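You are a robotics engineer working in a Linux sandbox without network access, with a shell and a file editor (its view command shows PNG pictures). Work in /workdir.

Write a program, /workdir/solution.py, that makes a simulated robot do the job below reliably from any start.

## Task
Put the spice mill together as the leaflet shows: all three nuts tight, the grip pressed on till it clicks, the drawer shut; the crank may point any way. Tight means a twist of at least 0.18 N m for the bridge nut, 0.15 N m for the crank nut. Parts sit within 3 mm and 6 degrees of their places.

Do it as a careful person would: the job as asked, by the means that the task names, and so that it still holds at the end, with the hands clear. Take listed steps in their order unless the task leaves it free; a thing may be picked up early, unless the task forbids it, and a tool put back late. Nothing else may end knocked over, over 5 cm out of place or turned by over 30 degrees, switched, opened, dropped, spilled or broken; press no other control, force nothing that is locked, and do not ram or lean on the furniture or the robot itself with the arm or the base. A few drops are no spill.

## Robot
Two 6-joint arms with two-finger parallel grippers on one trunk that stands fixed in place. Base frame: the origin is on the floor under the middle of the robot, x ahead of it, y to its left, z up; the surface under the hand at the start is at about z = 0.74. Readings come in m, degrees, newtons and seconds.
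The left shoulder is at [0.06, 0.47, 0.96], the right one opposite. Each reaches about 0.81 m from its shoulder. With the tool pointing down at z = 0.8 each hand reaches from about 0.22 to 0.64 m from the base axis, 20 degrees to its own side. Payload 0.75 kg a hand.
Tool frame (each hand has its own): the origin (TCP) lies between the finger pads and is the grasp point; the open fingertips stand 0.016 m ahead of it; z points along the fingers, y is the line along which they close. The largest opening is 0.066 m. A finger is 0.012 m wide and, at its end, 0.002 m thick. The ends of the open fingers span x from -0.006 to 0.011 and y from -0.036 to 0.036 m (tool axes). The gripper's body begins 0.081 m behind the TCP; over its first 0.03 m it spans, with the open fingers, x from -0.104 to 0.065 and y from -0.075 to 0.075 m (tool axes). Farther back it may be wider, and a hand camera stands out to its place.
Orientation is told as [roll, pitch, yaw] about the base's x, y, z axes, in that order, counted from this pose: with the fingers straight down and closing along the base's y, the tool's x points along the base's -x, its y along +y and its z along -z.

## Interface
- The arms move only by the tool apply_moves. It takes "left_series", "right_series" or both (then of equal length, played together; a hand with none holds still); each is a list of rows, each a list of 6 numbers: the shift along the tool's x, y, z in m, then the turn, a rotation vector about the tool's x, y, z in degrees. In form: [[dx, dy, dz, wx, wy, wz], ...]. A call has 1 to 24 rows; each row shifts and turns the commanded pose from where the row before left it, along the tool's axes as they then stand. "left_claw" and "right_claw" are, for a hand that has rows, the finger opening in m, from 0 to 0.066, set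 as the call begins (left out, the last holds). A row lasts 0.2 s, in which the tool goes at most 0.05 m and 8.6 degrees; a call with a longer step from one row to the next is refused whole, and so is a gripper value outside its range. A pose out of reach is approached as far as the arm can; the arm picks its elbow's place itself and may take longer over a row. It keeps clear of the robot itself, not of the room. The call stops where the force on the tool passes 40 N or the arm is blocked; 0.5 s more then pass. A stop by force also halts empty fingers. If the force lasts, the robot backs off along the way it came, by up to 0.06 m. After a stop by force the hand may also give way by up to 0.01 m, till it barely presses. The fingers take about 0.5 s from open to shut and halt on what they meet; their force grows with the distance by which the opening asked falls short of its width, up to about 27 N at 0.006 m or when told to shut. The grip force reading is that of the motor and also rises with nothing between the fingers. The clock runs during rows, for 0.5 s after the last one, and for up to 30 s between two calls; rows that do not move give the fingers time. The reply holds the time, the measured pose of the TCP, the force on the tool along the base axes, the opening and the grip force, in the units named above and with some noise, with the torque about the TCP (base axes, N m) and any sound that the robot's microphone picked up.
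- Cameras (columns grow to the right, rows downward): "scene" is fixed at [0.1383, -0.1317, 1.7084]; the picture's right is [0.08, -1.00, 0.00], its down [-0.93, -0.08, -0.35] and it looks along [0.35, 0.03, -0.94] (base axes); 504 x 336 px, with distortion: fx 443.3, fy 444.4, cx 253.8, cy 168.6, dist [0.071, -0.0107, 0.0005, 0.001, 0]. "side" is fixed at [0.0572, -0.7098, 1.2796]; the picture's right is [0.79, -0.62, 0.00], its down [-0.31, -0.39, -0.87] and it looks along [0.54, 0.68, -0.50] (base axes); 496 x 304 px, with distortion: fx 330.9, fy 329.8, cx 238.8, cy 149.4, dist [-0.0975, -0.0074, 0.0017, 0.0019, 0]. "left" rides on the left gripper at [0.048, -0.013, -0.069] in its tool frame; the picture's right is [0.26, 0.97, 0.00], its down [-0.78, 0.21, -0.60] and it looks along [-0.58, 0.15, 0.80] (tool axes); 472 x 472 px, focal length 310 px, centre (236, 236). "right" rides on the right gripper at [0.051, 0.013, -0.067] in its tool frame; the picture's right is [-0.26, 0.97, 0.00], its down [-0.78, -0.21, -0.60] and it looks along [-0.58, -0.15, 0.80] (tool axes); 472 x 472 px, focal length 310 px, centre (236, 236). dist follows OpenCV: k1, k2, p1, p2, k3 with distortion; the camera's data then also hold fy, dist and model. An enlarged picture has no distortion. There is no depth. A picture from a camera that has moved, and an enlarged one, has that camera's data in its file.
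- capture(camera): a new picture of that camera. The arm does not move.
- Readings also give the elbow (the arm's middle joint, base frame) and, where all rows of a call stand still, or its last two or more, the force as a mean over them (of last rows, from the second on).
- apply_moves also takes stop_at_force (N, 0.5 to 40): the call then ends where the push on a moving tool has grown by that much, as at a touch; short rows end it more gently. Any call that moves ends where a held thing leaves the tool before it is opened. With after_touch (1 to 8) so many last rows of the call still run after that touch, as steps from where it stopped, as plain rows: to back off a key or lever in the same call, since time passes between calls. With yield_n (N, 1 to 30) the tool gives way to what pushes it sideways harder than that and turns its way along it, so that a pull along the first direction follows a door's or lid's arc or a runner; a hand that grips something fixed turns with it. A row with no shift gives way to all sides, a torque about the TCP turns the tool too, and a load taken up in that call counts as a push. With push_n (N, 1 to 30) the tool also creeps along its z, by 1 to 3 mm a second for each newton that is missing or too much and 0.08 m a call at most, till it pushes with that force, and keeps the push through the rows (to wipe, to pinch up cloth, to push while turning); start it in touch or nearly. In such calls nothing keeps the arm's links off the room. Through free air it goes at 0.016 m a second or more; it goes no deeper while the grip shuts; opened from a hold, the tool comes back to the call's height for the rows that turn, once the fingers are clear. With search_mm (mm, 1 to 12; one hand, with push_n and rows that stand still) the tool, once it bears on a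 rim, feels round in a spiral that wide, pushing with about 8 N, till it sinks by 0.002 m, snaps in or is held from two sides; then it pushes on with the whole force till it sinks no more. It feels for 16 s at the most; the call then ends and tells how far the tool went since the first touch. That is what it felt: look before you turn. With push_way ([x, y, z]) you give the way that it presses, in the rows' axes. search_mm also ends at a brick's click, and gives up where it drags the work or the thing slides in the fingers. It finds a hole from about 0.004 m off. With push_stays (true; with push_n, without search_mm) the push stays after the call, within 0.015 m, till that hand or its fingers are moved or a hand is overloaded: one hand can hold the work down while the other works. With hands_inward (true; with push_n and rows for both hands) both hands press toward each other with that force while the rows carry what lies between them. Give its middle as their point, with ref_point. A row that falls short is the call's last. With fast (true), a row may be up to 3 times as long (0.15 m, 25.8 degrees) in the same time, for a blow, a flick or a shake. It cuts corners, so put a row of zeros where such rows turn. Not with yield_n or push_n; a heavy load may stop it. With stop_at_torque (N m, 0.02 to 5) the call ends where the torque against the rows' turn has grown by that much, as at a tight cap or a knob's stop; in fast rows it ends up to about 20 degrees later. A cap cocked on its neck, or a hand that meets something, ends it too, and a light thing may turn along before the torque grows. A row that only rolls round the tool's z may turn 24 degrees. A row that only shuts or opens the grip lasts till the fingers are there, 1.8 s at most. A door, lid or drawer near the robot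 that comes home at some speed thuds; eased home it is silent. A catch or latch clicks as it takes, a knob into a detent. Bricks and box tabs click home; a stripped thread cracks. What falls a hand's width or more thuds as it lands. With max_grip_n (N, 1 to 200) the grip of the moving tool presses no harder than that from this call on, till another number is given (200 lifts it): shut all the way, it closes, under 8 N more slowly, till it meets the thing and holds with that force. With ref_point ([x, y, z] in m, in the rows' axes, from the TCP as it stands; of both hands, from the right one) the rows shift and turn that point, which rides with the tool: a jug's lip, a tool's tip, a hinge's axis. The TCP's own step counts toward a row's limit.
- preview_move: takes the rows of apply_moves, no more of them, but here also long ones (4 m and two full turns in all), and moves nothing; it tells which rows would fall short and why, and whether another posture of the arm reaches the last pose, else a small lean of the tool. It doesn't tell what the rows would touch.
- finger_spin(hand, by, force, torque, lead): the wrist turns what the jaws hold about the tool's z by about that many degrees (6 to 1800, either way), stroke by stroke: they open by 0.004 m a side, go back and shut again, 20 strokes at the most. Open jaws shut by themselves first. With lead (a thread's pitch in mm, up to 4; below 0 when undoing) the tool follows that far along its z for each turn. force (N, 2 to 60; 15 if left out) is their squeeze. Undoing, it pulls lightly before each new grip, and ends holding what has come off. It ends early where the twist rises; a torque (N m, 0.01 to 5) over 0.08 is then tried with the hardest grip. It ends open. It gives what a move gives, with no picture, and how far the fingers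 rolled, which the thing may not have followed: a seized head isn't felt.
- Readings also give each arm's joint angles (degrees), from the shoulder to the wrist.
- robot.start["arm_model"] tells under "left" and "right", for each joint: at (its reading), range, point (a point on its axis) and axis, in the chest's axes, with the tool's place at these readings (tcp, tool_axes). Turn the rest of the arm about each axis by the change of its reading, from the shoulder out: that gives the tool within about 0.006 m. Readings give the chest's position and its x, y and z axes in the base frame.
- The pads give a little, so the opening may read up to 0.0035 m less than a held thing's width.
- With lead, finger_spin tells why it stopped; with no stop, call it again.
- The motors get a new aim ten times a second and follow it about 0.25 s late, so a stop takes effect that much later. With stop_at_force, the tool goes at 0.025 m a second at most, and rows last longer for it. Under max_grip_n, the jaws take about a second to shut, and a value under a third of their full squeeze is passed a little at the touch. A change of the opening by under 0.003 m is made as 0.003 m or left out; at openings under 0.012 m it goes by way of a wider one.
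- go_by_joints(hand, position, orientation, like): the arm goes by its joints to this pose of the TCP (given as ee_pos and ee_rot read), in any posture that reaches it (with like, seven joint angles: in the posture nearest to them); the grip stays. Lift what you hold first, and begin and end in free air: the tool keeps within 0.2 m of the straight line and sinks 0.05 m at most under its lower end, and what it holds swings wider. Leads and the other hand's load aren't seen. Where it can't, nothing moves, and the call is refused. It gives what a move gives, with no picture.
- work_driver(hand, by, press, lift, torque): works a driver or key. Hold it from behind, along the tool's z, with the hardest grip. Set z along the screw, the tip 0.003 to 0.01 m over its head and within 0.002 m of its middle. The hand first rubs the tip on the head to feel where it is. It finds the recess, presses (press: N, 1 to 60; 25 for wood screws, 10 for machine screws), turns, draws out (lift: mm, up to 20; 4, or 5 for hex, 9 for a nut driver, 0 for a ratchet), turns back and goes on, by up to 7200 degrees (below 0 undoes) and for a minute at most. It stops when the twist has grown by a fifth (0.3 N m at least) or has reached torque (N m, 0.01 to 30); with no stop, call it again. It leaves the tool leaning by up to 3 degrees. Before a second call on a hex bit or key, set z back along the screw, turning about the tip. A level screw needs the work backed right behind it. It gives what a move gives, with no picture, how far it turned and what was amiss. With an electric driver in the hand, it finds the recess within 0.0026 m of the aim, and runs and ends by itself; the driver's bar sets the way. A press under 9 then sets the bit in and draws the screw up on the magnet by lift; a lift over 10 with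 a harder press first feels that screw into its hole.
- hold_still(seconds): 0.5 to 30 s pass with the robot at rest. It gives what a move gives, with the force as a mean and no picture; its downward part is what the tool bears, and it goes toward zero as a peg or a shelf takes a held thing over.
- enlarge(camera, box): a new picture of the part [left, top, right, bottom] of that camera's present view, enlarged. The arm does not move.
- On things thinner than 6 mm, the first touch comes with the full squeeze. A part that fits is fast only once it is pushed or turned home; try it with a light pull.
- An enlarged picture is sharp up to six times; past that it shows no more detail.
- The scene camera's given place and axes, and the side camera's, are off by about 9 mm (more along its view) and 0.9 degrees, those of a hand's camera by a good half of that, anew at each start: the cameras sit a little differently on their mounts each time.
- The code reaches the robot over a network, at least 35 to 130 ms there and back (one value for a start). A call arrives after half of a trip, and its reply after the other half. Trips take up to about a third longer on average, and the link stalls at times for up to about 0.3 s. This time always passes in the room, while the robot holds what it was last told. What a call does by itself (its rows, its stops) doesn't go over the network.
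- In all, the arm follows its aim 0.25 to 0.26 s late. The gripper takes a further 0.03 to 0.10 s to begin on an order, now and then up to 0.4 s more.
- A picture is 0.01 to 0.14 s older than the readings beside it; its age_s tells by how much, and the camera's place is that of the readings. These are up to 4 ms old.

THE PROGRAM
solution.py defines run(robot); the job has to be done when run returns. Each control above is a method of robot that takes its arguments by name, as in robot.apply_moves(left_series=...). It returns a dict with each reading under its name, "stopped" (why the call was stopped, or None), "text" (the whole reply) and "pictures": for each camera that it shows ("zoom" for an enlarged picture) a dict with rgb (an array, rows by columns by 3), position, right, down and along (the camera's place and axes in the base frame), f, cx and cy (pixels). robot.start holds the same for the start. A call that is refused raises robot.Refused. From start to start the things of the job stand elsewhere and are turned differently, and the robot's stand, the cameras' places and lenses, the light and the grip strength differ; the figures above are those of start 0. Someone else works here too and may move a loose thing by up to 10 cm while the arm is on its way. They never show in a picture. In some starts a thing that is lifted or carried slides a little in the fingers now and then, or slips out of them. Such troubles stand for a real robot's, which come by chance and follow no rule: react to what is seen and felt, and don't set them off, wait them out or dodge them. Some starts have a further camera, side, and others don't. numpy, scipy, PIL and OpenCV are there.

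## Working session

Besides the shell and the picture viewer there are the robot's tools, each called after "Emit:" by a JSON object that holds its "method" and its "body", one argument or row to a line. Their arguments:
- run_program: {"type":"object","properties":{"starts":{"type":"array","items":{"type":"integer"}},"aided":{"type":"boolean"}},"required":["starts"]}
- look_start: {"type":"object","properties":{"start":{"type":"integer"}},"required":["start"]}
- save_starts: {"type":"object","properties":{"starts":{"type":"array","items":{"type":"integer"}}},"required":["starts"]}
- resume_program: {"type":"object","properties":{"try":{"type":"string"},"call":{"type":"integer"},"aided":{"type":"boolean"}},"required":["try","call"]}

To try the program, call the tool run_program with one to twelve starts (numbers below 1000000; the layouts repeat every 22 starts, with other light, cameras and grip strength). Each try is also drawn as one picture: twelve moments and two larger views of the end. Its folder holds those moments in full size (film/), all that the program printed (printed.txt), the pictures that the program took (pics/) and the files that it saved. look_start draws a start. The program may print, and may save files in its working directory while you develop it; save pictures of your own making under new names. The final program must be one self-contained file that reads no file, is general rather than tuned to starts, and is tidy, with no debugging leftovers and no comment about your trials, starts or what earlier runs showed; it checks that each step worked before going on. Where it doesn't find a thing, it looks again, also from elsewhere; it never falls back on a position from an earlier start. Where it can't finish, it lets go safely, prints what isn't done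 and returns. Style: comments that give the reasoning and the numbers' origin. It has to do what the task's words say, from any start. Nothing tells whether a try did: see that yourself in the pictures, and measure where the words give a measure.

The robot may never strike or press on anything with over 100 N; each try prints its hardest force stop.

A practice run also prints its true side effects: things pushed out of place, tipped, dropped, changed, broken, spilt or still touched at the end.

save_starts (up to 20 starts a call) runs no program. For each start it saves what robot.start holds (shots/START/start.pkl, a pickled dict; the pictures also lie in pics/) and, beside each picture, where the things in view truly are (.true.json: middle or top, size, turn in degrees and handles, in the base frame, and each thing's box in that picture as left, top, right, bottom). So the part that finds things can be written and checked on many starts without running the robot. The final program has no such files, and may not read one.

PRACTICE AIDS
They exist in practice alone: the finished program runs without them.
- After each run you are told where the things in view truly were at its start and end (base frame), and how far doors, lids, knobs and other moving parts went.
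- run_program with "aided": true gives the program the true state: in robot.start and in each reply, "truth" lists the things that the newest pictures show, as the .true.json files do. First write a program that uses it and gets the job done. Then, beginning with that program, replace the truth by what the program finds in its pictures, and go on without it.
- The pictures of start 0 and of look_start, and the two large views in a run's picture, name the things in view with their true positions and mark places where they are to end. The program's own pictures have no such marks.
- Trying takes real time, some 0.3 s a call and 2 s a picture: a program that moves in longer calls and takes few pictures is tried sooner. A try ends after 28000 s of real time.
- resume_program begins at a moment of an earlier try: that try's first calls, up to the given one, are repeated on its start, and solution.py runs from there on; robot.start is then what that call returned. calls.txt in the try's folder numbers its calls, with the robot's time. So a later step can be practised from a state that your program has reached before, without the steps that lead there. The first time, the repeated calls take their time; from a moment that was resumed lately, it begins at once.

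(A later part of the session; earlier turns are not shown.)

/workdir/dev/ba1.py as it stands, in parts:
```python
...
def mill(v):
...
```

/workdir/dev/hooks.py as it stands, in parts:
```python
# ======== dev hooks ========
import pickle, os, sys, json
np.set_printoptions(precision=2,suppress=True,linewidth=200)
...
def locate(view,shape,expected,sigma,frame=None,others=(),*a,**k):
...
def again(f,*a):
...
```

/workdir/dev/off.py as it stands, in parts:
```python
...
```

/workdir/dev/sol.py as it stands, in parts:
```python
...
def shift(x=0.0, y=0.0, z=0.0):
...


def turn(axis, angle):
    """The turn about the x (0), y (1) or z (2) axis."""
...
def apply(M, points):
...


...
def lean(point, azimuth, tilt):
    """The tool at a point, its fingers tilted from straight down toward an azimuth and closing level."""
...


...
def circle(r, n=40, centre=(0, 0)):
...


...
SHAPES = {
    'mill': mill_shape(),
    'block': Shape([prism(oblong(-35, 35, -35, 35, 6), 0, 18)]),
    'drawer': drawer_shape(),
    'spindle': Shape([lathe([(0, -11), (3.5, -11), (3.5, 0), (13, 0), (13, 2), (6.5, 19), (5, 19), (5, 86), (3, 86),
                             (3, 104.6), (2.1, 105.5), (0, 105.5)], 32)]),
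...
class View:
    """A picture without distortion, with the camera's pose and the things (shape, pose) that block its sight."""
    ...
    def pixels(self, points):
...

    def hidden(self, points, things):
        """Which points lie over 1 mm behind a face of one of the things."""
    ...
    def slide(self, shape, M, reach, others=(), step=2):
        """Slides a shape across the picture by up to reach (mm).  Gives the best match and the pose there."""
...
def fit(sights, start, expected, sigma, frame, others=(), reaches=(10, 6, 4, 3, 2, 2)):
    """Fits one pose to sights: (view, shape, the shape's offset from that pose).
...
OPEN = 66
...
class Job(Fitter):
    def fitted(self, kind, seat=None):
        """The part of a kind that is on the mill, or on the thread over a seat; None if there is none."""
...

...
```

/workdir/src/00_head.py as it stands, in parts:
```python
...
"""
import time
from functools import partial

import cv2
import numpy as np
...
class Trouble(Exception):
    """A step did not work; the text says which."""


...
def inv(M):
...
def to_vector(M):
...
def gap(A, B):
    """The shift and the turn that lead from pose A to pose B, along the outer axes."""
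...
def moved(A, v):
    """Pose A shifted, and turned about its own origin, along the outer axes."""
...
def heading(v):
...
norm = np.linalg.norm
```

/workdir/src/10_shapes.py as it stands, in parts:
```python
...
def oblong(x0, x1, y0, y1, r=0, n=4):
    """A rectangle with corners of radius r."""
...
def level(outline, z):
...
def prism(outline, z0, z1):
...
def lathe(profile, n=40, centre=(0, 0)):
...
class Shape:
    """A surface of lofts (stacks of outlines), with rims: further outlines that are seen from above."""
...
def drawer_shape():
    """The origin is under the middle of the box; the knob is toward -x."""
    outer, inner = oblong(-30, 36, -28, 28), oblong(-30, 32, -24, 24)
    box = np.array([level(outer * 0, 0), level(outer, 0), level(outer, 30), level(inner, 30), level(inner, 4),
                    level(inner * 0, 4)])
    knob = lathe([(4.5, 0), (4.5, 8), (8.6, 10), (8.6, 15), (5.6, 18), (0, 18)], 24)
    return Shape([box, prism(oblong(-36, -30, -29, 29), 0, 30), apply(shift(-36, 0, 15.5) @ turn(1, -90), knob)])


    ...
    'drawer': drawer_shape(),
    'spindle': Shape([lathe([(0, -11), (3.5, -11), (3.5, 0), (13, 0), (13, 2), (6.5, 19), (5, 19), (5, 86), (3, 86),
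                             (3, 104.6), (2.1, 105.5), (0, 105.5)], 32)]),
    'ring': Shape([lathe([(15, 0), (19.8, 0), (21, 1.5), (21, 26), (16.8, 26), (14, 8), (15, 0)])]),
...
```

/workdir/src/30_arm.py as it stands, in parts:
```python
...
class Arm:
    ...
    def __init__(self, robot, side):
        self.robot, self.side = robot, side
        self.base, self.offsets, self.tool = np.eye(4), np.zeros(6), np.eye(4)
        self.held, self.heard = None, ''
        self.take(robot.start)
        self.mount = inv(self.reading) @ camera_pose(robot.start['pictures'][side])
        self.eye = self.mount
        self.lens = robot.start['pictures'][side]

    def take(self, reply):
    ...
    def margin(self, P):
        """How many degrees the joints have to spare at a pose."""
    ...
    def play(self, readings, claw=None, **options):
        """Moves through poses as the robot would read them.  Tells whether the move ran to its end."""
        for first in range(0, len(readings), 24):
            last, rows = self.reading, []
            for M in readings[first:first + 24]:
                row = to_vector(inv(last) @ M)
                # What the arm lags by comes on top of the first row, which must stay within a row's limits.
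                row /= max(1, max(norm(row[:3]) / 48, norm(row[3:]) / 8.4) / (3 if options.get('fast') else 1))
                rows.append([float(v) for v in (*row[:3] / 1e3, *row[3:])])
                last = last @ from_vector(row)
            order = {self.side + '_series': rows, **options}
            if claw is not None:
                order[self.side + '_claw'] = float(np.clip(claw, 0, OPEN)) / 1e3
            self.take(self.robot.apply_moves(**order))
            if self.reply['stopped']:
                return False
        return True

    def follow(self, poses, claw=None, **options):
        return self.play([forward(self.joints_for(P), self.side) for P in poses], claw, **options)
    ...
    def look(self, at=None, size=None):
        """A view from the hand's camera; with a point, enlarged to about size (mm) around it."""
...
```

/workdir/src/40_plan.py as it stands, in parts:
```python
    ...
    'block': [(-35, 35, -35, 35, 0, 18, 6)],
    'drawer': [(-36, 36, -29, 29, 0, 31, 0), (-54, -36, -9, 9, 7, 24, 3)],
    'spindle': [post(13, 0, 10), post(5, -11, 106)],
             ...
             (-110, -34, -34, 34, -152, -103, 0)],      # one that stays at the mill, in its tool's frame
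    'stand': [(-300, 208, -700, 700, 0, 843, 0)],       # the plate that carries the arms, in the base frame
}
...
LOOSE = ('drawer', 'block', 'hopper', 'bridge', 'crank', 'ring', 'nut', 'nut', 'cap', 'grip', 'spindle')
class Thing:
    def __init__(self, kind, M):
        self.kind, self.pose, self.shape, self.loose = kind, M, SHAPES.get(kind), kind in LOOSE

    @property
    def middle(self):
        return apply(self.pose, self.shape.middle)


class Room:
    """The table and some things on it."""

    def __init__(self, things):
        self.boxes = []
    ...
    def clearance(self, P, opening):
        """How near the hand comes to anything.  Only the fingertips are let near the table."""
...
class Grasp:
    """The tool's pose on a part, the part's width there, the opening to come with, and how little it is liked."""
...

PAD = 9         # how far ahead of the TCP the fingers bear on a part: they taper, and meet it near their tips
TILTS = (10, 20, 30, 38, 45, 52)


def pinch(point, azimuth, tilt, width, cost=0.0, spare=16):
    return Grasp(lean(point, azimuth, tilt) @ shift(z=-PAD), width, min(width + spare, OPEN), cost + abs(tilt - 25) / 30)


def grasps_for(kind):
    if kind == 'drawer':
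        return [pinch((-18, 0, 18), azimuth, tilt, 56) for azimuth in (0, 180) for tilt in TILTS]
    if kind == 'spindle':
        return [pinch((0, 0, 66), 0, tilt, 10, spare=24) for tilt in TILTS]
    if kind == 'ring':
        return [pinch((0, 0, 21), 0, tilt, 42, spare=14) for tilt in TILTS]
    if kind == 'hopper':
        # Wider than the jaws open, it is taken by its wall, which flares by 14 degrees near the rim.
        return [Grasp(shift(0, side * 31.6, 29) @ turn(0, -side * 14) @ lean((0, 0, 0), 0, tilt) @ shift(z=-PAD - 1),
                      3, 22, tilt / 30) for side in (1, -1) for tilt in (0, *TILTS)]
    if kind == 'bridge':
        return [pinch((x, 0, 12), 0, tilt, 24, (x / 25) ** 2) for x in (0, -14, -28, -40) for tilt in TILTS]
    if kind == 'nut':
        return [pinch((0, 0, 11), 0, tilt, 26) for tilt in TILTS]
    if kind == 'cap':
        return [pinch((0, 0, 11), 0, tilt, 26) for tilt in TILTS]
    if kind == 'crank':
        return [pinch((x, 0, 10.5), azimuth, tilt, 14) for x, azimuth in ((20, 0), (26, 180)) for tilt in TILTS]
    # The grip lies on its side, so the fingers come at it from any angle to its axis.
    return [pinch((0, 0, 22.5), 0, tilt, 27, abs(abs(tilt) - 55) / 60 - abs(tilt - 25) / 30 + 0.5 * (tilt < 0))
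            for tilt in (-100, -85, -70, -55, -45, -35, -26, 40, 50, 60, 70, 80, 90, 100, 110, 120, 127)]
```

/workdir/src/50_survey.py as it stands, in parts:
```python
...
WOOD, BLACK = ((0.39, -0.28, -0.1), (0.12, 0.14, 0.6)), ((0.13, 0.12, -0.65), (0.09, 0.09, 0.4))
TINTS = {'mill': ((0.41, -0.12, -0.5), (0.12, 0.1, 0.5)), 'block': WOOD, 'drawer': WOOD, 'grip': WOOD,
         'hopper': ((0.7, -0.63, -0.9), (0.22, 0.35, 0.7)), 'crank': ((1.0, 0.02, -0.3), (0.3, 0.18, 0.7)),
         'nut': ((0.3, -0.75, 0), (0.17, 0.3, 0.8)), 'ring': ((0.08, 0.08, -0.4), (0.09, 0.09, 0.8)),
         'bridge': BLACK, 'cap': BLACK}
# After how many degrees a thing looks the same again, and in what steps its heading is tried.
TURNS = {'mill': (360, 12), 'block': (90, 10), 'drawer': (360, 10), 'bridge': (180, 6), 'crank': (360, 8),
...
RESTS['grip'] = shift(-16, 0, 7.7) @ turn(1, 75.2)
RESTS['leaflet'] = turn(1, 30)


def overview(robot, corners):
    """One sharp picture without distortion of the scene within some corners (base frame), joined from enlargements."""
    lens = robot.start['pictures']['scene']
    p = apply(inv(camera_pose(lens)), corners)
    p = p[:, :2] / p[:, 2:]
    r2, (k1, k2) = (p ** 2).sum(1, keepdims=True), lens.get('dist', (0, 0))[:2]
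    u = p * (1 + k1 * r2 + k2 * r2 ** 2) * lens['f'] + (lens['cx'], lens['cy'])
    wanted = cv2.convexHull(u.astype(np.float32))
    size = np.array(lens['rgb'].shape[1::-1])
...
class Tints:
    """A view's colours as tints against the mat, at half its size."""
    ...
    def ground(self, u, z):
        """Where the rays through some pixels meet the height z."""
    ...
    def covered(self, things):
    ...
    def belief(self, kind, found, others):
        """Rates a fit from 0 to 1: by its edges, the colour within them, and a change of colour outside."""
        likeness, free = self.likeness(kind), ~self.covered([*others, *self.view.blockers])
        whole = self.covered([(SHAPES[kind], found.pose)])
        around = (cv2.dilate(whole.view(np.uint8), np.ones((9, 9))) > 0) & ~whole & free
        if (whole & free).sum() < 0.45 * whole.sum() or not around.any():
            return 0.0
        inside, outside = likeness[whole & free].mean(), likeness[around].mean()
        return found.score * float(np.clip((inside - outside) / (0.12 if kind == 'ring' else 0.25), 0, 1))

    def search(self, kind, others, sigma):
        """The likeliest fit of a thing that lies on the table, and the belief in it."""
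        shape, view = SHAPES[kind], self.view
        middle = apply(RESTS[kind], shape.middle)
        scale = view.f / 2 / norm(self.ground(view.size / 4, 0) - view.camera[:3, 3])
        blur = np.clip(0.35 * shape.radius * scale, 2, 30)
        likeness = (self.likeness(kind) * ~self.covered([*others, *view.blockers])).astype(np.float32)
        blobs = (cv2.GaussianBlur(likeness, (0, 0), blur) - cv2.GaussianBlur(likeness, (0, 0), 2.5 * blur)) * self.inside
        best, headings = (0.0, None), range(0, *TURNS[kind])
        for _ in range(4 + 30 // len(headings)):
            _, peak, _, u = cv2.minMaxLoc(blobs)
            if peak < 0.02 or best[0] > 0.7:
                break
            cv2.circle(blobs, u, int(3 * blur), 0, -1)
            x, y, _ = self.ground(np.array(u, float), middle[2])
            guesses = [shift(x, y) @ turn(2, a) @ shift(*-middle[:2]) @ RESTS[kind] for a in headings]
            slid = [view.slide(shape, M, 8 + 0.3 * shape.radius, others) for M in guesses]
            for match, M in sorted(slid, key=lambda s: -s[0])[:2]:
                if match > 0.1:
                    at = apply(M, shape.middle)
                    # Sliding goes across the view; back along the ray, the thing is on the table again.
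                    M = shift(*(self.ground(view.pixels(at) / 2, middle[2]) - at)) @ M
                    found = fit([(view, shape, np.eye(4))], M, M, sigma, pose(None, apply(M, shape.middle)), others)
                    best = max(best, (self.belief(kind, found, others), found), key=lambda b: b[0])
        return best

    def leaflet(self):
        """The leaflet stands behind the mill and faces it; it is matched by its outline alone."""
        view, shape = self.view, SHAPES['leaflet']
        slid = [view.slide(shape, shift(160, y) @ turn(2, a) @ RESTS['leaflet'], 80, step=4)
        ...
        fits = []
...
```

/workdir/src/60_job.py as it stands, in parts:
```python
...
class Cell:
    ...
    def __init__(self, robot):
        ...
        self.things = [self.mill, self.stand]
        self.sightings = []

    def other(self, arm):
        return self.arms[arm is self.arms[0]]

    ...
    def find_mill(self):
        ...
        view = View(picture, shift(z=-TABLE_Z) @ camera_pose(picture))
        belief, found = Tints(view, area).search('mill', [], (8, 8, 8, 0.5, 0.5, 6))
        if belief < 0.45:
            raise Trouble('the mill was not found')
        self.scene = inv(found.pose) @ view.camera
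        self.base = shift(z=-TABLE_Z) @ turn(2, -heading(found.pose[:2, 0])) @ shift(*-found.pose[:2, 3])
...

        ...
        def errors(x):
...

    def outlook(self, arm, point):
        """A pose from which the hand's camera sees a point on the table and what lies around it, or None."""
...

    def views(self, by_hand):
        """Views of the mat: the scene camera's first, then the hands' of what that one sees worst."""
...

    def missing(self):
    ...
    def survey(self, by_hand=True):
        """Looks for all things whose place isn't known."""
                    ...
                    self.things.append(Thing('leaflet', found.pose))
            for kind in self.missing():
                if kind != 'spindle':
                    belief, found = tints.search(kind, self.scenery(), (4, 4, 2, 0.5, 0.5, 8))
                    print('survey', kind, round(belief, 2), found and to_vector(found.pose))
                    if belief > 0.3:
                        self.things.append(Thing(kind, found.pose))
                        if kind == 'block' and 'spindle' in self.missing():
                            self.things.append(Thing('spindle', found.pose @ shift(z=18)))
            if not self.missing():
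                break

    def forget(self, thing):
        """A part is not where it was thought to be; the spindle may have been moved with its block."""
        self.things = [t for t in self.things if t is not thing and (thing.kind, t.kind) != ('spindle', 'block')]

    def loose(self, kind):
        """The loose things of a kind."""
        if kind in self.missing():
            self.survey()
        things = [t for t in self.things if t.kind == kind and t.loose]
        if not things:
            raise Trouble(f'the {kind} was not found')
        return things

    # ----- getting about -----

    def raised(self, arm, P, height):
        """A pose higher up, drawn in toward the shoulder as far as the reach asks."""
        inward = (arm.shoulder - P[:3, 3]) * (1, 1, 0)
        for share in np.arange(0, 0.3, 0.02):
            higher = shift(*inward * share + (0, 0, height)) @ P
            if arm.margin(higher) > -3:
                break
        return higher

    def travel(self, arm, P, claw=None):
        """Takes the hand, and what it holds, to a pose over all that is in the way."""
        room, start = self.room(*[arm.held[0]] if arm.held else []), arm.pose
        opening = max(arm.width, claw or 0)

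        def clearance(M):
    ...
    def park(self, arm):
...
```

View /tmp/m.png

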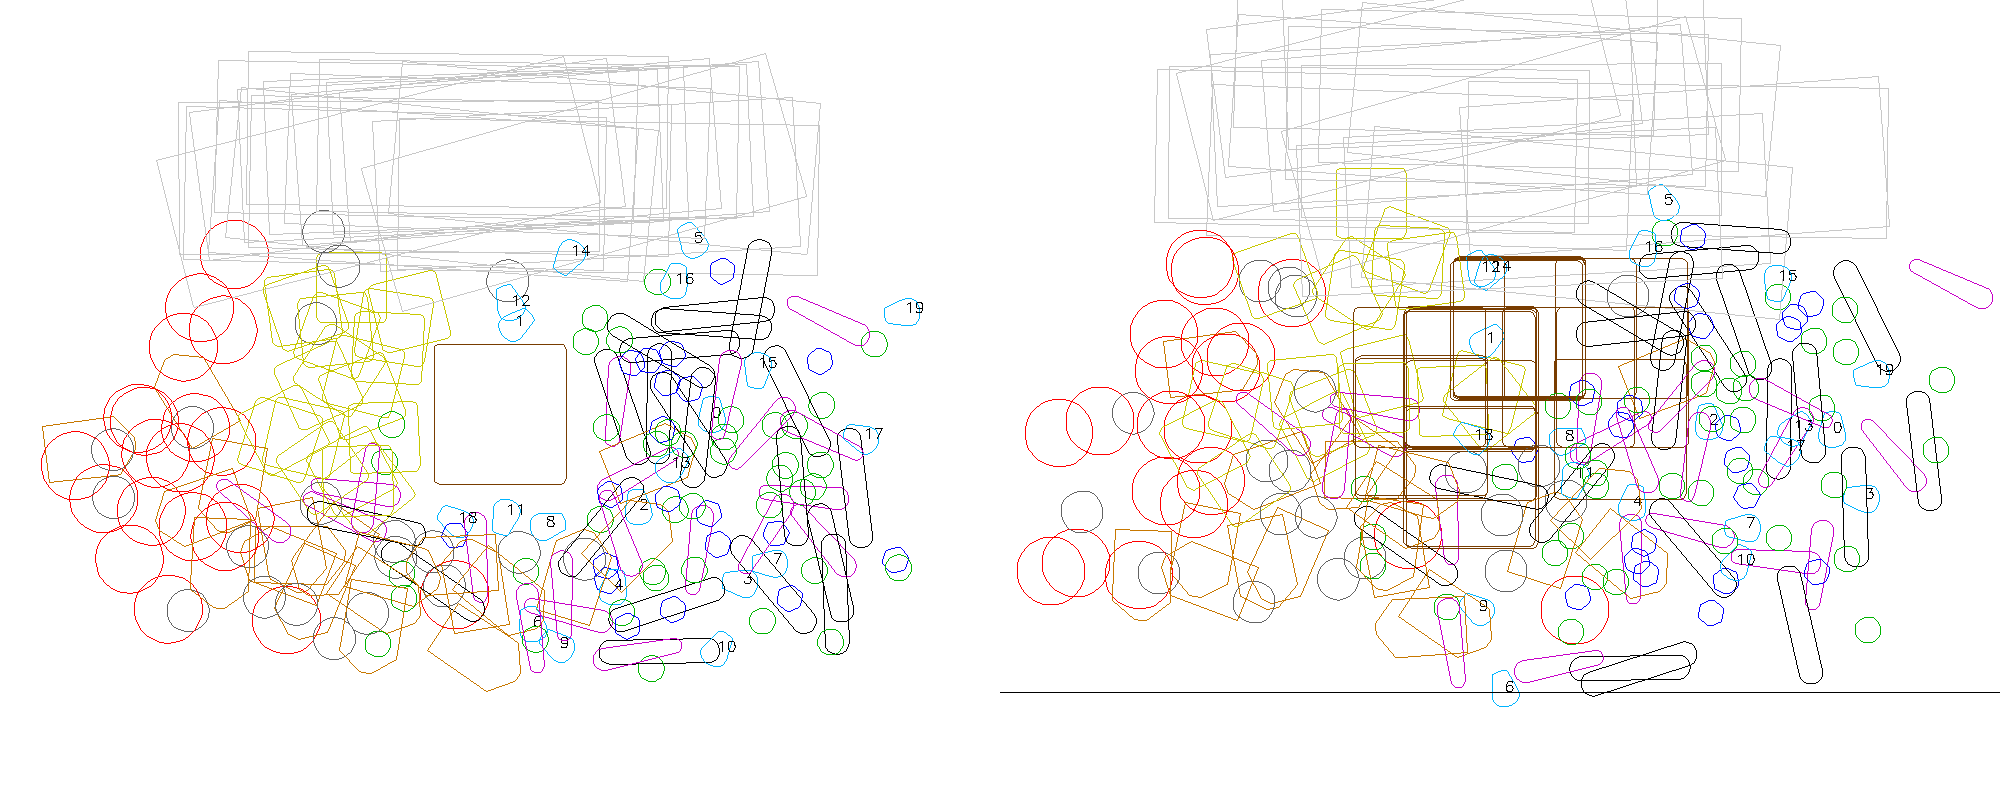

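```bash
cd /workdir/runs; for s in 2 5 7; do grep -h "CHECKPOINT\|Trying\|  ! " 036_start$s/printed.txt | cut -c1-170; ls 036_start$s/pics | grep -c png; done; grep -n -B7 -A1 "left the tool" 036_start*/moves.txt | cut -c1-260 | head -40
```

```text
CHECKPOINT 0 call 88 t 91.1 wall 151
CHECKPOINT 1 call 195 t 228.3 wall 322
CHECKPOINT 2 call 221 t 258.9 wall 349
CHECKPOINT 3 call 315 t 389.8 wall 492
CHECKPOINT 4 call 452 t 564.2 wall 786
   ! 474 {'stopped': 'stopped in row 7 (left hand): the held thing left the tool; the commanded pose is now the measured one', 'stopped in row 7 (left hand)': 
Trying to put the hopper on: the left arm was stopped on its way: stopped in row 7 (left hand): the held thing left the tool; the commanded pose is now the measured one.
Trying to put the hopper on: the hopper is not where it was.
Trying to put the hopper on: the hopper is not where it was.
CHECKPOINT 5 call 641 t 787.7 wall 1108
CHECKPOINT 6 call 723 t 885.6 wall 1239
133
CHECKPOINT 0 call 87 t 87.4 wall 146
Trying to put the drawer in: the drawer did not go into its opening.
CHECKPOINT 1 call 250 t 309.7 wall 417
CHECKPOINT 2 call 278 t 349.9 wall 450
CHECKPOINT 3 call 321 t 398.4 wall 524
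CHECKPOINT 4 call 394 t 481.1 wall 691
CHECKPOINT 5 call 458 t 556.1 wall 798
CHECKPOINT 6 call 542 t 664.2 wall 917
96
CHECKPOINT 0 call 84 t 86.6 wall 141
Trying to put the drawer in: the drawer did not go into its opening.
CHECKPOINT 1 call 232 t 263.3 wall 371
CHECKPOINT 2 call 259 t 294.8 wall 397
CHECKPOINT 3 call 301 t 343.5 wall 447
CHECKPOINT 4 call 354 t 405.4 wall 552
   ! 374 {'stopped': 'stopped in row 6 (left hand): the held thing left the tool; the commanded pose is now the measured one', 'heard': 'thud', 'stopped in row
Trying to put the hopper on: the left arm was stopped on its way: stopped in row 6 (left hand): the held thing left the tool; the commanded pose is now the measured one.
Trying to put the hopper on: the hopper is not where it was.
CHECKPOINT 5 call 501 t 575.6 wall 823
CHECKPOINT 6 call 559 t 636.0 wall 894
111
036_start2/moves.txt-390-466 584.2 apply l 1 [ 1.1  1.4 -0.3  0.   0.2 -0.3] {} -> [0.5365, 0.3048, 0.7791] [-13.2, -3.0, -0.4] F [-0.1, -0.1, 0.6] T [0.06, -0.03, -0.03] w 0.0221 0.1 
036_start2/moves.txt-391-467 585.0 apply l 1 [ 1.2  0.4 -0.1  0.   0.2 -0.3] {} -> [0.5356, 0.3047, 0.7786] [-13.4, -2.8, -0.2] F [0.5, -0.6, -0.5] T [0.0, -0.06, -0.01] w 0.0221 0.1 
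036_start2/moves.txt-392-468 586.2 apply l 2 [0. 0. 0. 0. 0. 0.] {'max_grip_n': 200, 'left_claw': 0.0} -> [0.5351, 0.3051, 0.7781] [-13.4, -2.7, -0.2] F [2.8, -1.2, 2.4] T [-0.01, 0.01, -0.03] w 0.0031 32.6 
036_start2/moves.txt-393-469 587.5 apply l 4 [ -0.7  -3.3 -13.6   0.   -0.   -0. ] {} -> [0.5305, 0.3069, 0.7786] [-13.1, -1.4, -0.4] F [3.2, -1.2, -2.3] T [0.0, -0.1, 0.02] w 0.0031 32.8 
036_start2/moves.txt-394-470 589.0 apply l 4 [ -5.1  -5.  -13.3   0.3  -1.3   0.1] {} -> [0.5314, 0.3064, 0.7896] [-13.2, -1.6, 0.2] F [1.2, -1.2, -2.7] T [0.08, 0.01, 0.02] w 0.0031 32.6 
036_start2/moves.txt-395-471 590.4 apply l 4 [ -4.2  -4.6 -13.4   0.2  -1.    0.6] {} -> [0.5359, 0.3057, 0.8041] [-13.4, -3.0, -0.1] F [1.3, -0.7, -2.1] T [0.04, -0.02, 0.02] w 0.0031 33.2 
036_start2/moves.txt-396-472 591.8 apply l 4 [  0.1  -3.9 -13.4   0.    0.3  -0. ] {} -> [0.5351, 0.306, 0.8159] [-13.3, -2.9, 0.1] F [1.3, -0.6, -3.3] T [0.01, -0.05, 0.04] w 0.0031 32.4 
036_start2/moves.txt:397:474 594.3 apply l 9 [  37.  -260.8   56.2    1.     9.1   39.5] {} -> [0.4691, 0.1278, 0.8324] [-12.1, -4.1, -28.9] F [-1.6, 0.8, 0.6] T [-0.05, -0.05, 0.03] w 0.0 26.5 {'stopped': 'stopped in row 7 (left hand): the held thing left the
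036_start2/moves.txt-398-475 595.7 apply l 4 [ -1.   -3.  -13.6   0.   -0.   -0. ] {} -> [0.4666, 0.1294, 0.8334] [-11.9, -3.1, -28.9] F [1.2, -0.1, -1.2] T [-0.06, -0.03, -0.01] w 0.0 26.3 
--
036_start7/moves.txt-296-366 420.1 apply l 1 [ 0.8 -0.3 -0.2  0.3 -0.1 -0.2] {} -> [0.3968, 0.2975, 0.7808] [15.8, -9.7, -35.6] F [0.2, 0.4, 0.6] T [0.08, 0.01, -0.04] w 0.0216 0.1 
036_start7/moves.txt-297-367 420.9 apply l 1 [ 1.3  0.9  0.  -0.1  0.  -0. ] {} -> [0.3969, 0.2978, 0.7805] [15.7, -9.8, -35.6] F [1.2, -0.4, 0.4] T [0.06, 0.06, 0.05] w 0.0216 0.0 
036_start7/moves.txt-298-368 421.6 apply l 1 [ 1.2  0.6 -0.1 -0.2  0.1 -0. ] {} -> [0.3958, 0.2987, 0.7798] [15.7, -9.6, -35.6] F [-0.3, -0.3, -1.0] T [0.07, 0.02, 0.03] w 0.0216 0.1 
036_start7/moves.txt-299-369 422.8 apply l 2 [0. 0. 0. 0. 0. 0.] {'max_grip_n': 200, 'left_claw': 0.0} -> [0.3965, 0.3001, 0.7797] [16.1, -9.8, -35.4] F [0.1, -0.3, -0.6] T [-0.02, 0.05, -0.01] w 0.0033 30.1 
036_start7/moves.txt-300-370 424.2 apply l 4 [ -2.3   4.2 -13.3  -0.1   0.   -0.1] {} -> [0.394, 0.3016, 0.7869] [16.1, -9.0, -35.7] F [0.1, -1.5, -2.9] T [-0.1, 0.01, -0.04] w 0.0032 30.2 
036_start7/moves.txt-301-371 425.5 apply l 4 [ -5.    4.5 -12.9  -0.2  -0.7  -0.6] {} -> [0.3949, 0.3027, 0.7994] [15.9, -9.0, -35.3] F [0.4, 0.1, -3.0] T [-0.08, -0.03, -0.05] w 0.0032 30.4 
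036_start7/moves.txt-302-372 426.9 apply l 4 [ -4.8   3.4 -13.2  -0.4  -0.7  -0.3] {} -> [0.3969, 0.301, 0.8136] [16.4, -10.1, -35.0] F [0.8, 0.4, -3.5] T [-0.09, -0.03, -0.01] w 0.0032 30.5 
036_start7/moves.txt:303:374 429.2 apply l 6 [ -23.3   43.7 -128.9   -0.9    0.3   -0.9] {} -> [0.3974, 0.3048, 0.9527] [17.4, -10.3, -34.2] F [-0.3, -0.5, -2.1] T [-0.03, -0.03, -0.04] w 0.0 24.1 {'stopped': 'stopped in row 6 (left hand): the held thing left 
036_start7/moves.txt-304-375 430.6 apply l 4 [ -2.4   4.4 -13.2  -0.1   0.   -0.1] {} -> [0.3961, 0.3058, 0.9593] [17.4, -9.4, -34.2] F [0.5, -0.4, -1.6] T [0.0, -0.09, 0.0] w 0.0 23.4 
```

```bash
cd /workdir; cp -r src src_ctx6
grep -h "SEATED\|SHUT" runs/036*/printed.txt | cut -c1-120; grep -h "   see" runs/036*/printed.txt | awk '{k=$3; s[k]=s[k]" "$4} END{for(k in s) print k, s[k]}' | cut -c1-420
```

```text
  SEATED drawer 0.56 276 [-3.   -2.45  0.54 -1.03  2.19  2.72]
  SHUT 11.166839255927272 0.6 [ 0.36  0.16  1.27 -0.19  0.4   0.83]
  SEATED spindle 0.62 105 [ 0.27 -0.37  0.7  -0.37 -0.34  0.  ]
  SEATED ring 0.77 92 [-0.33 -0.56  0.34  0.27 -0.08 -0.  ]
  SEATED hopper 0.72 198 [-0.73  0.28 -0.21 -0.14 -0.23 -0.  ]
  SEATED bridge 0.84 118 [-0.33 -0.16 -0.01  0.08 -0.18 -0.56]
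  SEATED drawer 0.52 307 [-1.9  -2.23  0.84 -0.77  2.09  2.46]
  SHUT 11.482106844510291 0.5 [ 3.48 -0.14  0.51 -0.03  0.2  -0.03]
  SEATED spindle 0.78 95 [ 0.48 -0.05  0.7  -0.19 -0.33  0.  ]
  SEATED ring 0.8 89 [-0.6   0.2   0.11 -0.33 -0.33  0.  ]
  SEATED hopper 0.79 185 [-0.48  0.25 -0.23  0.17 -0.17  0.  ]
  SEATED bridge 0.83 111 [ 0.03 -0.72  0.34  0.15 -0.43 -0.14]
  SEATED drawer 0.64 356 [-3.37  0.73  3.66 -0.41  0.19 -4.  ]
  SHUT 11.525254366485647 0.57 [-1.54  0.39  1.2   0.34  0.31 -0.58]
  SEATED spindle 0.79 113 [ 0.17 -0.68  1.05 -0.23 -0.3   0.  ]
  SEATED ring 0.72 103 [-0.23  0.59  0.33 -0.21 -0.26  0.  ]
  SEATED hopper 0.79 226 [ 1.53 -1.11 -0.16  0.28  0.02 -0.  ]
  SEATED bridge 0.76 173 [0.06 0.26 0.65 0.2  0.07 0.09]
  SEATED drawer 0.56 262 [ 0.06  0.42  3.79 -0.78  0.62 -2.89]
  SHUT 10.733585063451635 0.39 [-0.47  0.53  0.91  0.15  0.56 -0.56]
spindle  0.55 0.61 0.61 0.57 0.65 0.65 0.62 0.81 0.74 0.66 0.69 0.78 0.71 0.69 0.54 0.62 0.79 0.65 0.69 0.68 0.71 0.70 0.70 0.39 0.43 0.10 0.10 0.09 0.14
hopper  0.63 0.63 0.49 0.02 0.00 0.69 0.64 0.47 0.47 0.14 0.73 0.72 0.76 0.72 0.72 0.80 0.76 0.63 0.62 0.79 0.77 0.74 0.70 0.08 0.20 0.76 0.75 0.71 0.64 0.52 0.79
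ring  0.53 0.49 0.52 0.52 0.36 0.50 0.77 0.50 0.55 0.55 0.54 0.80 0.49 0.48 0.53 0.58 0.72
bridge  0.76 0.80 0.74 0.86 0.86 0.84 0.84 0.82 0.81 0.81 0.91 0.88 0.91 0.83 0.72 0.71 0.80 0.74 0.76 0.74 0.76
drawer  0.47 0.46 0.49 0.38 0.63 0.62 0.62 0.57 0.55 0.56 0.60 0.55 0.54 0.53 0.46 0.51 0.51 0.65 0.61 0.59 0.58 0.50 0.52 0.50 0.51 0.48 0.56 0.53 0.50 0.51 0.52 0.52 0.49 0.60 0.56 0.64 0.57 0.55 0.55 0.62 0.62 0.56 0.39
mill  0.64 0.71 0.73 0.68 0.75 0.80 0.70 0.66 0.74 0.87 0.82 0.85 0.77 0.79 0.79 0.73 0.71 0.74 0.70 0.60 0.78 0.80 0.80 0.81 0.73 0.75 0.76 0.80 0.69 0.78 0.88 0.81 0.79 0.72 0.71 0.80 0.75 0.72 0.75 0.84 0.72 0.81 0.77 0.79 0.76 0.84 0.83 0.83 0.87 0.77 0.84 0.84 0.79 0.75 0.68 0.90 0.90 0.79 0.75 0.81 0.86 0.84 0.72 0.90 0.81 0.63 0.80 0.78 0.77 0.77 0.70 0.79 0.73 0.86 0.81 0.82 0.75 0.76 0.83 0.81 0.65 0.67 0.78
```

```bash
cd /workdir; cat dev/rf_drawer.py dev/rf_spindle.py | cut -c1-250; cat dev/pl2.py
```

```text
from refit import *
R='/workdir/runs/036_start%d/v%04d_drawer.pkl'
its=[item(R%a,(4,4,.7,.3,.3,2)) for a in ((9,87),(9,89),(5,91),(7,87),(2,91),(2,129),(5,198),(7,186))]
for it in its: F=it['found']; it['start']=it['expected']=shift(*F[:2,3])@turn(2,heading(F[:2,0]))
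its+=[item(R%a,(3,1.5,3,2,5,2)) for a in ((9,98),(5,108),(7,105),(2,142))]
D=dict(w=29,H=32,h=30,back=35,wall=4,bw=4,front=-30,floor=4,kz=16,sr=4.5,s1=8,r1=6.5,k2=11,r2=8.7,k3=18.5,r3=6,k4=15.5,r4=8.6)
def b(d):
    outer,inner=oblong(d.front,d.back,-d.w,d.w),oblong(d.front,d.back-d.bw,-d.w+d.wall,d.w-d.wall)
    box=np.array([level(outer*0,0),level(outer,0),level(outer,d.h),level(inner,d.h),level(inner,d.floor),level(inner*0,d.floor)])
    knob=lathe([(d.sr,0),(d.sr,d.s1),(d.r1,d.s1+.3),(d.r2,d.k2),(d.r4,d.k4),(d.r3,d.k3),(0,d.k3)],24)
    return Shape([box,prism(oblong(-36,d.front,-d.w,d.w),0,d.H),apply(shift(-36,0,d.kz)@turn(1,-90),knob)])
refit(D,b,its,('w',),cols=4,size=400,out='/tmp/m2.png')
from refit import *
R='/workdir/runs/036_start%d/v%04d_spindle.pkl'
its=[item(R%a,(4,4,.7,.3,.3,.1)) for a in ((9,165),(9,167),(5,283),(5,285),(7,264),(7,266),(2,227),(2,229))]
for it in its: F=it['found']; it['start']=it['expected']=shift(*F[:2,3],18)
its+=[item(R%a,(.3,.3,.1,1,1,.1)) for a in ((2,314),(5,320),(7,300))]
its+=[item(R%a,(2,.5,2,2,5,2)) for a in ((9,179),(5,308),(7,291),(2,251))]
D=dict(R=13,h=2,r2=6.5,z2=19,r=5,sh=86,t=3,tip=105.5,ch=.9,c2=.3)
def b(d):
    return Shape([lathe([(0,-11),(3.5,-11),(3.5,0),(d.R,0),(d.R,d.h),(d.r2,d.z2),(d.r,d.z2),(d.r,d.sh),(d.t,d.sh),(d.t,d.tip-d.ch),(d.t-d.ch,d.tip),(0,d.tip)],32)])
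refit(D,b,its,(),cols=5,size=400,reaches=(16,12,8,6,4,3,3,2,2))
from off import *
np.set_printoptions(precision=0)
for a in sys.argv[1:]:
    i,k=a.split(':'); c=cell_for(int(i)); order=['drawer','spindle','ring','hopper','bridge','nut','crank','cap','grip']
    c.things=[t for t in c.things if t.kind not in order[:order.index(k)]]
    t=[t for t in c.things if t.kind==k][0]; room=c.room(t); print(a,t.pose[:3,3],'head',round(heading(t.pose[:2,2 if k=='grip' else 0])),[(round(norm((t.pose[:3,3]-arm.shoulder)[:2])),round(heading(t.pose[:3,3]-arm.shoulder))) for arm in c.arms])
    rows=[]
    for arm in c.arms:
        for g in grasps_for(k):
            for s in spins(k):
                P=t.pose@turn(2,s)@g.pose
                if abs(P[2,1])<.3 and P[2,2]<-.3:
                    path=[P,P@shift(z=-18),P@shift(z=-55),shift(z=25)@P]; m=min(arm.margin(x) for x in path)
                    if m>-15: cl=[room.clearance(x,g.opening) for x in path]; rows.append((min(m,min(cl)-2.5),arm.side,round(180-slant(P)),round(heading(P[:2,2])),g.pose[:3,3],arm.joints_for(P),round(m),np.array(cl)))
    for r in sorted(rows,key=lambda r:-r[0])[:3]: print('   ',*r[1:])
```

```bash
cd /workdir; python - <<'E'
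import re
def sub(f,a,b):
    s=open(f).read(); assert s.count(a)==1,(f,a,s.count(a)); open(f,'w').write(s.replace(a,b))
f='src/10_shapes.py'
sub(f,'''    outer, inner = oblong(-30, 36, -28, 28), oblong(-30, 32, -24, 24)
    box = np.array([level(outer * 0, 0), level(outer, 0), level(outer, 30), level(inner, 30), level(inner, 4),
                    level(inner * 0, 4)])
    knob = lathe([(4.5, 0), (4.5, 8), (8.6, 10), (8.6, 15), (5.6, 18), (0, 18)], 24)
    return Shape([box, prism(oblong(-36, -30, -29, 29), 0, 30), apply(shift(-36, 0, 15.5) @ turn(1, -90), knob)])
''','''    outer, inner = oblong(-30.3, 34.1, -29, 29), oblong(-30.3, 30.1, -25, 25)
    box = np.array([level(outer * 0, 0), level(outer, 0), level(outer, 30.3), level(inner, 30.3), level(inner, 4.5),
                    level(inner * 0, 4.5)])
    knob = lathe([(4.5, 0), (4.5, 7.9), (6.1, 8.2), (8.6, 10.5), (8.6, 15.6), (6, 19.2), (0, 19.2)], 24)
    return Shape([box, prism(oblong(-36, -30.3, -29, 29), 0, 32), apply(shift(-36, 0, 16.9) @ turn(1, -90), knob)])
''')
sub(f,'''(13, 0), (13, 2), (6.5, 19), (5, 19), (5, 86), (3, 86),
                             (3, 104.6), (2.1, 105.5), (0, 105.5)], 32)]),''','''(13.1, 0), (13.1, 2.1), (5, 20.2), (5, 86.2),
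                             (2.9, 86.2), (2.9, 105.3), (2.5, 105.7), (0, 105.7)], 32)]),''')
f='src/40_plan.py'
sub(f,"""'drawer': [(-36, 36, -29, 29, 0, 31, 0), (-54, -36, -9, 9, 7, 24, 3)],""","""'drawer': [(-36, 34, -29, 29, 0, 32, 0), (-55, -36, -9, 9, 8, 26, 3)],""")
sub(f,"(-300, 208, -700, 700, 0, 843, 0)","(-300, 203, -700, 700, 780, 836, 0)")
s=open(f).read()
i=s.index('PAD = 9 ')
s=s[:i]+'''PAD = 9         # how far ahead of the TCP the fingers bear on a part: they taper, and meet it near their tips
TILTS = (10, 20, 30, 38, 45, 52)


def pinch(point, azimuth, tilt, width, cost=0.0, spare=16):
    return Grasp(lean(point, azimuth, tilt) @ shift(z=-PAD), width, min(width + spare, OPEN), cost + abs(tilt - 25) / 30)


def grasps_for(kind):
    """The grasps by which a part can be fitted."""
    if kind == 'drawer':
        return [pinch((-18, 0, 18), azimuth, tilt, 58) for azimuth in (0, 180) for tilt in TILTS]
    if kind == 'spindle':
        return [pinch((0, 0, z), 0, tilt, 10, (z - 50) / 30, 24) for z in (50, 66, 80) for tilt in TILTS]
    if kind == 'ring':
        return [pinch((0, 0, 21), 0, tilt, 42, spare=14) for tilt in TILTS]
    if kind == 'hopper':
        # Wider than the jaws open, it is taken by its wall, which flares by 14 degrees near the rim.
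        return [Grasp(shift(0, side * 31.6, 29) @ turn(0, -side * 14) @ lean((0, 0, 0), 0, tilt) @ shift(z=-PAD - 1),
                      3, 22, tilt / 30) for side in (1, -1) for tilt in (0, *TILTS)]
    if kind == 'bridge':
        return [pinch((x, 0, 12), 0, tilt, 24, (x / 25) ** 2) for x in (0, -14, -28, -40) for tilt in TILTS]
    if kind in ('nut', 'cap'):
        return [pinch((0, 0, 11), 0, tilt, 26) for tilt in TILTS]
    if kind == 'crank':
        return [pinch((x, 0, 10.5), azimuth, tilt, 14) for x, azimuth in ((20, 0), (26, 180)) for tilt in TILTS]
    # The grip lies on its side, so the fingers come at it from any angle to its axis.
    return [pinch((0, 0, 22.5), 0, tilt, 27, abs(abs(tilt) - 55) / 60 - abs(tilt - 25) / 30 + 0.5 * (tilt < 0))
            for tilt in (-100, -85, -70, -55, -45, -35, -26, 40, 50, 60, 70, 80, 90, 100, 110, 120, 127)]


# Lines along which the jaws can close on a part that is only to be moved: a point, its axes (y is the line),
# the width, how little it is liked, and how far the fingers may tilt from the part's z axis.
ACROSS, ALONG, UPRIGHT = np.eye(4), turn(2, 90), turn(0, 90)
PINCHES = {
    'drawer': [((-18, 0, 16), ACROSS, 58, 0.3, 180), ((12, 0, 16), ACROSS, 58, 0.5, 180),
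               ((-49, 0, 17), ACROSS, 17, 1.5, 180), ((-10, 0, 16), UPRIGHT, 31, 1, 180),
               *(((0, y, 24), ACROSS, 4, 1, 45) for y in (-27, 27)), ((32, 0, 24), ALONG, 4, 1.2, 30)],
    'spindle': [((0, 0, z), ACROSS, 10, 0.3, 150) for z in (32, 55, 78)],
    'ring': [((0, 0, 13), ACROSS, 42, 0.3, 180)],
    'hopper': [((0, 0, 8), ACROSS, 52, 0.5, -70)],          # by its foot, and then only from beside or below
    'bridge': [((x, 0, 7), axes, width, 0.3 + abs(x) / 45, 180)
               for x in (0, -25, -48, 25) for axes, width in ((ACROSS, 24), (UPRIGHT, 14))],
    'nut': [((0, 0, 10.5), ACROSS, 26, 0.3, 180)],
    'cap': [((0, 0, 10.5), ACROSS, 26, 0.3, 180)],
    'crank': [*(((x, 0, 5), ACROSS, 14, 0.3 + abs(x - 30) / 40, 180) for x in (22, 40, 56)),
              ((35, 0, 5), UPRIGHT, 10, 0.5, 180), *(((0, 0, 6), turn(2, a), 22, 1.2, 70) for a in (0, 25, -25))],
    'grip': [((0, 0, 22), ACROSS, 27, 0.3, 180), ((0, 0, 17), UPRIGHT @ turn(0, 180), 33, 1.5, 180)],
}


def rough_grasps(kind):
    """The grasps by which a part can be moved, however it lies.  Some are shallow, to stay off the table."""
    grasps = grasps_for(kind)
    for point, axes, width, cost, limit in PINCHES[kind]:
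        for tilt in range(-180, 180, 12):
            for azimuth, back in ((0, 0), (180, 0), (0, 4.5), (180, 4.5)):
                if abs(tilt) <= limit or 0 < -limit <= abs(tilt):
                    M = shift(*point) @ axes @ lean((0, 0, 0), azimuth, tilt) @ shift(z=-PAD - back)
                    grasps.append(Grasp(M, width, min(width + 12, OPEN), cost + back / 9))
    return grasps
'''
open(f,'w').write(s)
E
```

```text
(no output)
```

```bash
cd /workdir; cat > /tmp/ed.py <<'E'
def sub(f,a,b):
    f='/workdir/src/'+f; s=open(f).read(); assert s.count(a)==1,(f,a,s.count(a)); open(f,'w').write(s.replace(a,b))
def between(f,a,b,new):
    """replaces from the start of a up to (not including) b; b=None: to the end"""
    f='/workdir/src/'+f; s=open(f).read(); assert s.count(a)==1,(f,a,s.count(a)); i=s.index(a); j=len(s) if b is None else s.index(b,i+1); open(f,'w').write(s[:i]+new+s[j:])
E
cp /tmp/ed.py dev/ed.py; cd dev; python - <<'E'
from ed import *
sub('40_plan.py',"((0, 0, 17), UPRIGHT @ turn(0, 180), 33, 1.5, 180)]","((0, 0, 17), UPRIGHT, 33, 1.5, 0)]")
sub('40_plan.py','''        self.kind, self.pose, self.shape, self.loose = kind, M, SHAPES.get(kind), kind in LOOSE
''','''        self.kind, self.pose, self.shape, self.loose = kind, M, SHAPES.get(kind), kind in LOOSE
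        self.sure = True        # of the side on which it lies
''')
sub('40_plan.py','''        return apply(self.pose, self.shape.middle)
''','''        return apply(self.pose, self.shape.middle)

    def slide_to(self, M):
        """Takes place and heading from a fit, whose height and tilt only hold the camera's errors."""
        middle = shift(*self.shape.middle)
        self.pose = moved(self.pose @ middle, gap(self.pose @ middle, M @ middle) * (1, 1, 0, 0, 0, 1)) @ inv(middle)
''')
sub('00_head.py','''    """A step did not work; the text says which."""
''','''    """A step did not work; the text says which.  A part whose place is no longer known comes with it."""

    def __init__(self, text, lost=None):
        super().__init__(text)
        self.lost = lost
''')
sub('30_arm.py','''            self.take(self.robot.apply_moves(**order))
''','''            self.take(self.robot.apply_moves(**order))
            if self.held and self.width < 0.4 * self.hold.grasp.width:
                (thing, held), self.held = self.held, None
                thing.pose = self.pose @ held
                raise Trouble(f'the {thing.kind} slipped out of the fingers', thing)
''')
sub('30_arm.py',"self.held, self.heard = None, ''","self.held, self.hold, self.heard = None, None, ''       # held is a part and its pose in the tool's frame")
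between('50_survey.py','# After how many degrees','def overview','''# After how many degrees an upright thing looks the same again, and in what steps its heading is tried.
TURNS = {'mill': (360, 12), 'block': (90, 10), 'drawer': (360, 10), 'bridge': (180, 6), 'crank': (360, 8),
         'grip': (1, 20), 'cap': (60, 20), 'hopper': (1, 15), 'ring': (1, 20), 'nut': (1, 20), 'spindle': (1, 5)}
# The tilts (about y, then about x) in which a thing can lie: the faces of its convex hull that are under its
# weight.  The first is how it is best taken from.
RESTS = {'mill': [(0, 0)], 'block': [(0, 0)], 'spindle': [(95.4, 0)], 'grip': [(75.2, 0), (0, 0)],
         'drawer': [(0, 0), (180, 0), (90, 0), (0, 90), (0, -90)], 'bridge': [(0, 0), (0, 90)],
         'crank': [(0, 0), (170, 0), (0, 90), (0, -90)], 'ring': [(0, 0), (90, 0), (180, 0)],
         'hopper': [(0, 0), (78.4, 0), (180, 0)], 'nut': [(0, 0), (44, 0), (90, 0), (180, 0)],
         'cap': [(0, 0), (38, 0), (90, 0), (180, 0)]}
LEAFLET_LEAN = turn(1, 30)


def resting(kind, pitch, roll):
    """A thing so tilted on the table, its middle over the origin."""
    shape, M = SHAPES[kind], turn(1, pitch) @ turn(0, roll)
    return shift(*-apply(M, shape.middle)[:2], -apply(M, shape.points)[:, 2].min()) @ M


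def period(kind, M):
    """After how many degrees about the vertical a thing at a pose looks the same again."""
    return TURNS[kind][0] if abs(M[2, 2]) > 0.9 else 360


''')
sub('50_survey.py',"""'ring': ((0.08, 0.08, -0.4), (0.09, 0.09, 0.8)),
         'bridge': BLACK, 'cap': BLACK}""","""'ring': STEEL, 'spindle': STEEL, 'bridge': BLACK, 'cap': BLACK}""")
sub('50_survey.py',"TINTS = {","STEEL = (0.08, 0.08, -0.4), (0.09, 0.09, 0.8)\nTINTS = {")
sub('50_survey.py',"(0.12 if kind == 'ring' else 0.25)","(0.12 if TINTS[kind] is STEEL else 0.25)")
between('50_survey.py','    def search(','    def leaflet','''    def blobs(self, kind, others):
        """Pixels where the colour suggests a thing of a kind, the likeliest first."""
        scale = self.view.f / 2 / norm(self.ground(self.view.size / 4, 0) - self.view.camera[:3, 3])
        blur = np.clip(0.35 * min(SHAPES[kind].radius, 20 if kind == 'spindle' else 999) * scale, 2, 30)
        likeness = (self.likeness(kind) * ~self.covered([*others, *self.view.blockers])).astype(np.float32)
        blobs = (cv2.GaussianBlur(likeness, (0, 0), blur) - cv2.GaussianBlur(likeness, (0, 0), 2.5 * blur)) * self.inside
        while blobs.max() > 0.02:
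            u = cv2.minMaxLoc(blobs)[3]
            cv2.circle(blobs, u, int(3 * blur), 0, -1)
            yield np.array(u, float)

    def search(self, kind, others, sigma, rests=1, blanks=()):
        """The likeliest thing of a kind on the table, in one of its first rests and not at a blank; and the belief."""
        shape, view, best = SHAPES[kind], self.view, (0.0, None)
        for rest in (resting(kind, *tilts) for tilts in RESTS[kind][:rests]):
            height, headings = apply(rest, shape.middle)[2], range(0, period(kind, rest), TURNS[kind][1])
            for u in islice(self.blobs(kind, others), 4 + 30 // len(headings)):
                x, y, _ = self.ground(u, height)
                reach = 8 + (0.8 if kind == 'spindle' else 0.3) * shape.radius
                slid = [view.slide(shape, shift(x, y) @ turn(2, a) @ rest, reach, others) for a in headings]
                belief = 0
                for match, M in sorted(slid, key=lambda s: -s[0])[:2]:
                    at = apply(M, shape.middle)
                    if match > 0.1 and all(norm((at - blank)[:2]) > 12 for blank in blanks):
                        # Sliding goes across the view; back along the ray, the thing is on the table again.
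                        thing = Thing(kind, shift(*(self.ground(view.pixels(at) / 2, height) - at)) @ M)
                        found = fit([(view, shape, np.eye(4))], thing.pose, thing.pose, sigma, shift(*thing.middle), others)
                        thing.slide_to(found.pose)
                        thing.fit, belief = found, max(belief, self.belief(kind, found, others))
                        best = max(best, (belief, thing), key=lambda b: b[0])
                if belief > 0.7:
                    break
        return best

''')
sub('50_survey.py',"RESTS['leaflet']","LEAFLET_LEAN")
sub('00_head.py',"import time\nfrom functools import partial\n","from functools import partial\nfrom itertools import islice\n")
sub('../dev/hooks.py',"import pickle, os, sys, json","import pickle, os, sys, json, time")

sub('60_job.py',"""        self.sightings = []
""","""        self.sightings = []
        self.blanks = []        # places where a part seemed to be, but a close look found none
        self.begun = False      # once the hands are at work, a part may have fallen over
""")
sub('60_job.py',"""        belief, found = Tints(view, area).search('mill', [], (8, 8, 8, 0.5, 0.5, 6))
        if belief < 0.45:
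            raise Trouble('the mill was not found')
""","""        belief, mill = Tints(view, area).search('mill', [], (8, 8, 8, 0.5, 0.5, 6))
        if belief < 0.45:
            raise Trouble('the mill was not found')
        found, self.things, self.sightings = mill.fit, [self.mill, self.stand], []
""")
between('60_job.py','    def outlook(','    def views(','''    def outlook(self, arm, point, *without):
        """A pose from which the hand's camera sees a point on the table and what lies around it, or None."""
        room, scenery = self.room(), self.scenery(*without)
        for distance, tilt in ((240, 10), (240, 25), (240, 40), (300, 25), (300, 40)):
            for aside in (0, -25, 25, -50, 50):
                P = lean(point, heading(point - arm.shoulder) + aside, tilt) @ shift(20, 0, -distance)
                if (arm.margin(P) > 0 and room.clearance(P, OPEN) > 25
                        and not View(arm.lens, P @ arm.eye).hidden(point[None], scenery).any()):
                    return P

''')
between('60_job.py','            for kind in self.missing():','    # ----- getting about','''            for kind in self.missing():
                thing = self.find(tints, kind)
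                if thing:
                    self.things.append(thing)
            if not self.missing():
                break

    def find(self, tints, kind):
        """A thing of a kind in a view, or None.  The spindle stands in its block till it is taken."""
        for block in (t for t in self.things if (t.kind, kind) == ('block', 'spindle')):
            thing = Thing(kind, block.pose @ shift(z=18))
            if not self.begun or locate(tints.view, thing.shape, thing.pose, (1.5, 1.5, 1, 0.5, 0.5, 0.1)).score > 0.4:
                return thing
        if self.begun or kind != 'spindle':
            belief, thing = tints.search(kind, self.scenery(), (4, 4, 2, 0.5, 0.5, 8), None if self.begun else 1,
                                         [point for k, point in self.blanks if k == kind])
            print('survey', kind, round(belief, 2), thing and to_vector(thing.pose))
            if belief > 0.3:
                thing.sure = kind == 'block' or not self.begun
                return thing

    def inspect(self, thing, arms=None):
        """Finds from close by on which side a part lies."""
        for arm in sorted(arms or self.arms, key=lambda arm: norm(arm.shoulder - thing.middle)):
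            P = self.outlook(arm, thing.middle, thing)
            if P is not None:
                self.park(self.other(arm))
                self.travel(arm, P, None if arm.held else OPEN)
                view = arm.look(thing.middle, 2 * thing.shape.radius + 90)
                belief, seen = Tints(view).search(thing.kind, self.scenery(thing), (4, 4, 1.5, 0.5, 0.5, 8), None)
                print('inspect', thing.kind, round(belief, 2), seen and to_vector(seen.pose))
                if belief < 0.3:
                    self.blanks.append((thing.kind, thing.middle))
                    raise Trouble(f'the {thing.kind} is not where it seemed to be', thing)
                thing.pose = seen.pose
                break
        thing.sure = True

    def forget(self, thing):
        """A part is not where it was thought to be; the spindle may have been moved with its block."""
        self.things = [t for t in self.things if t is not thing and (thing.kind, t.kind) != ('spindle', 'block')]

    def loose(self, kind):
        """The loose things of a kind."""
        if kind in self.missing():
            self.survey()
        things = [t for t in self.things if t.kind == kind and t.loose]
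        if not things:
            self.blanks = []
            raise Trouble(f'the {kind} was not found')
        for thing in things:
            if not thing.sure:
                self.inspect(thing)
        return things

''')
E
```

```text
(no output)
```

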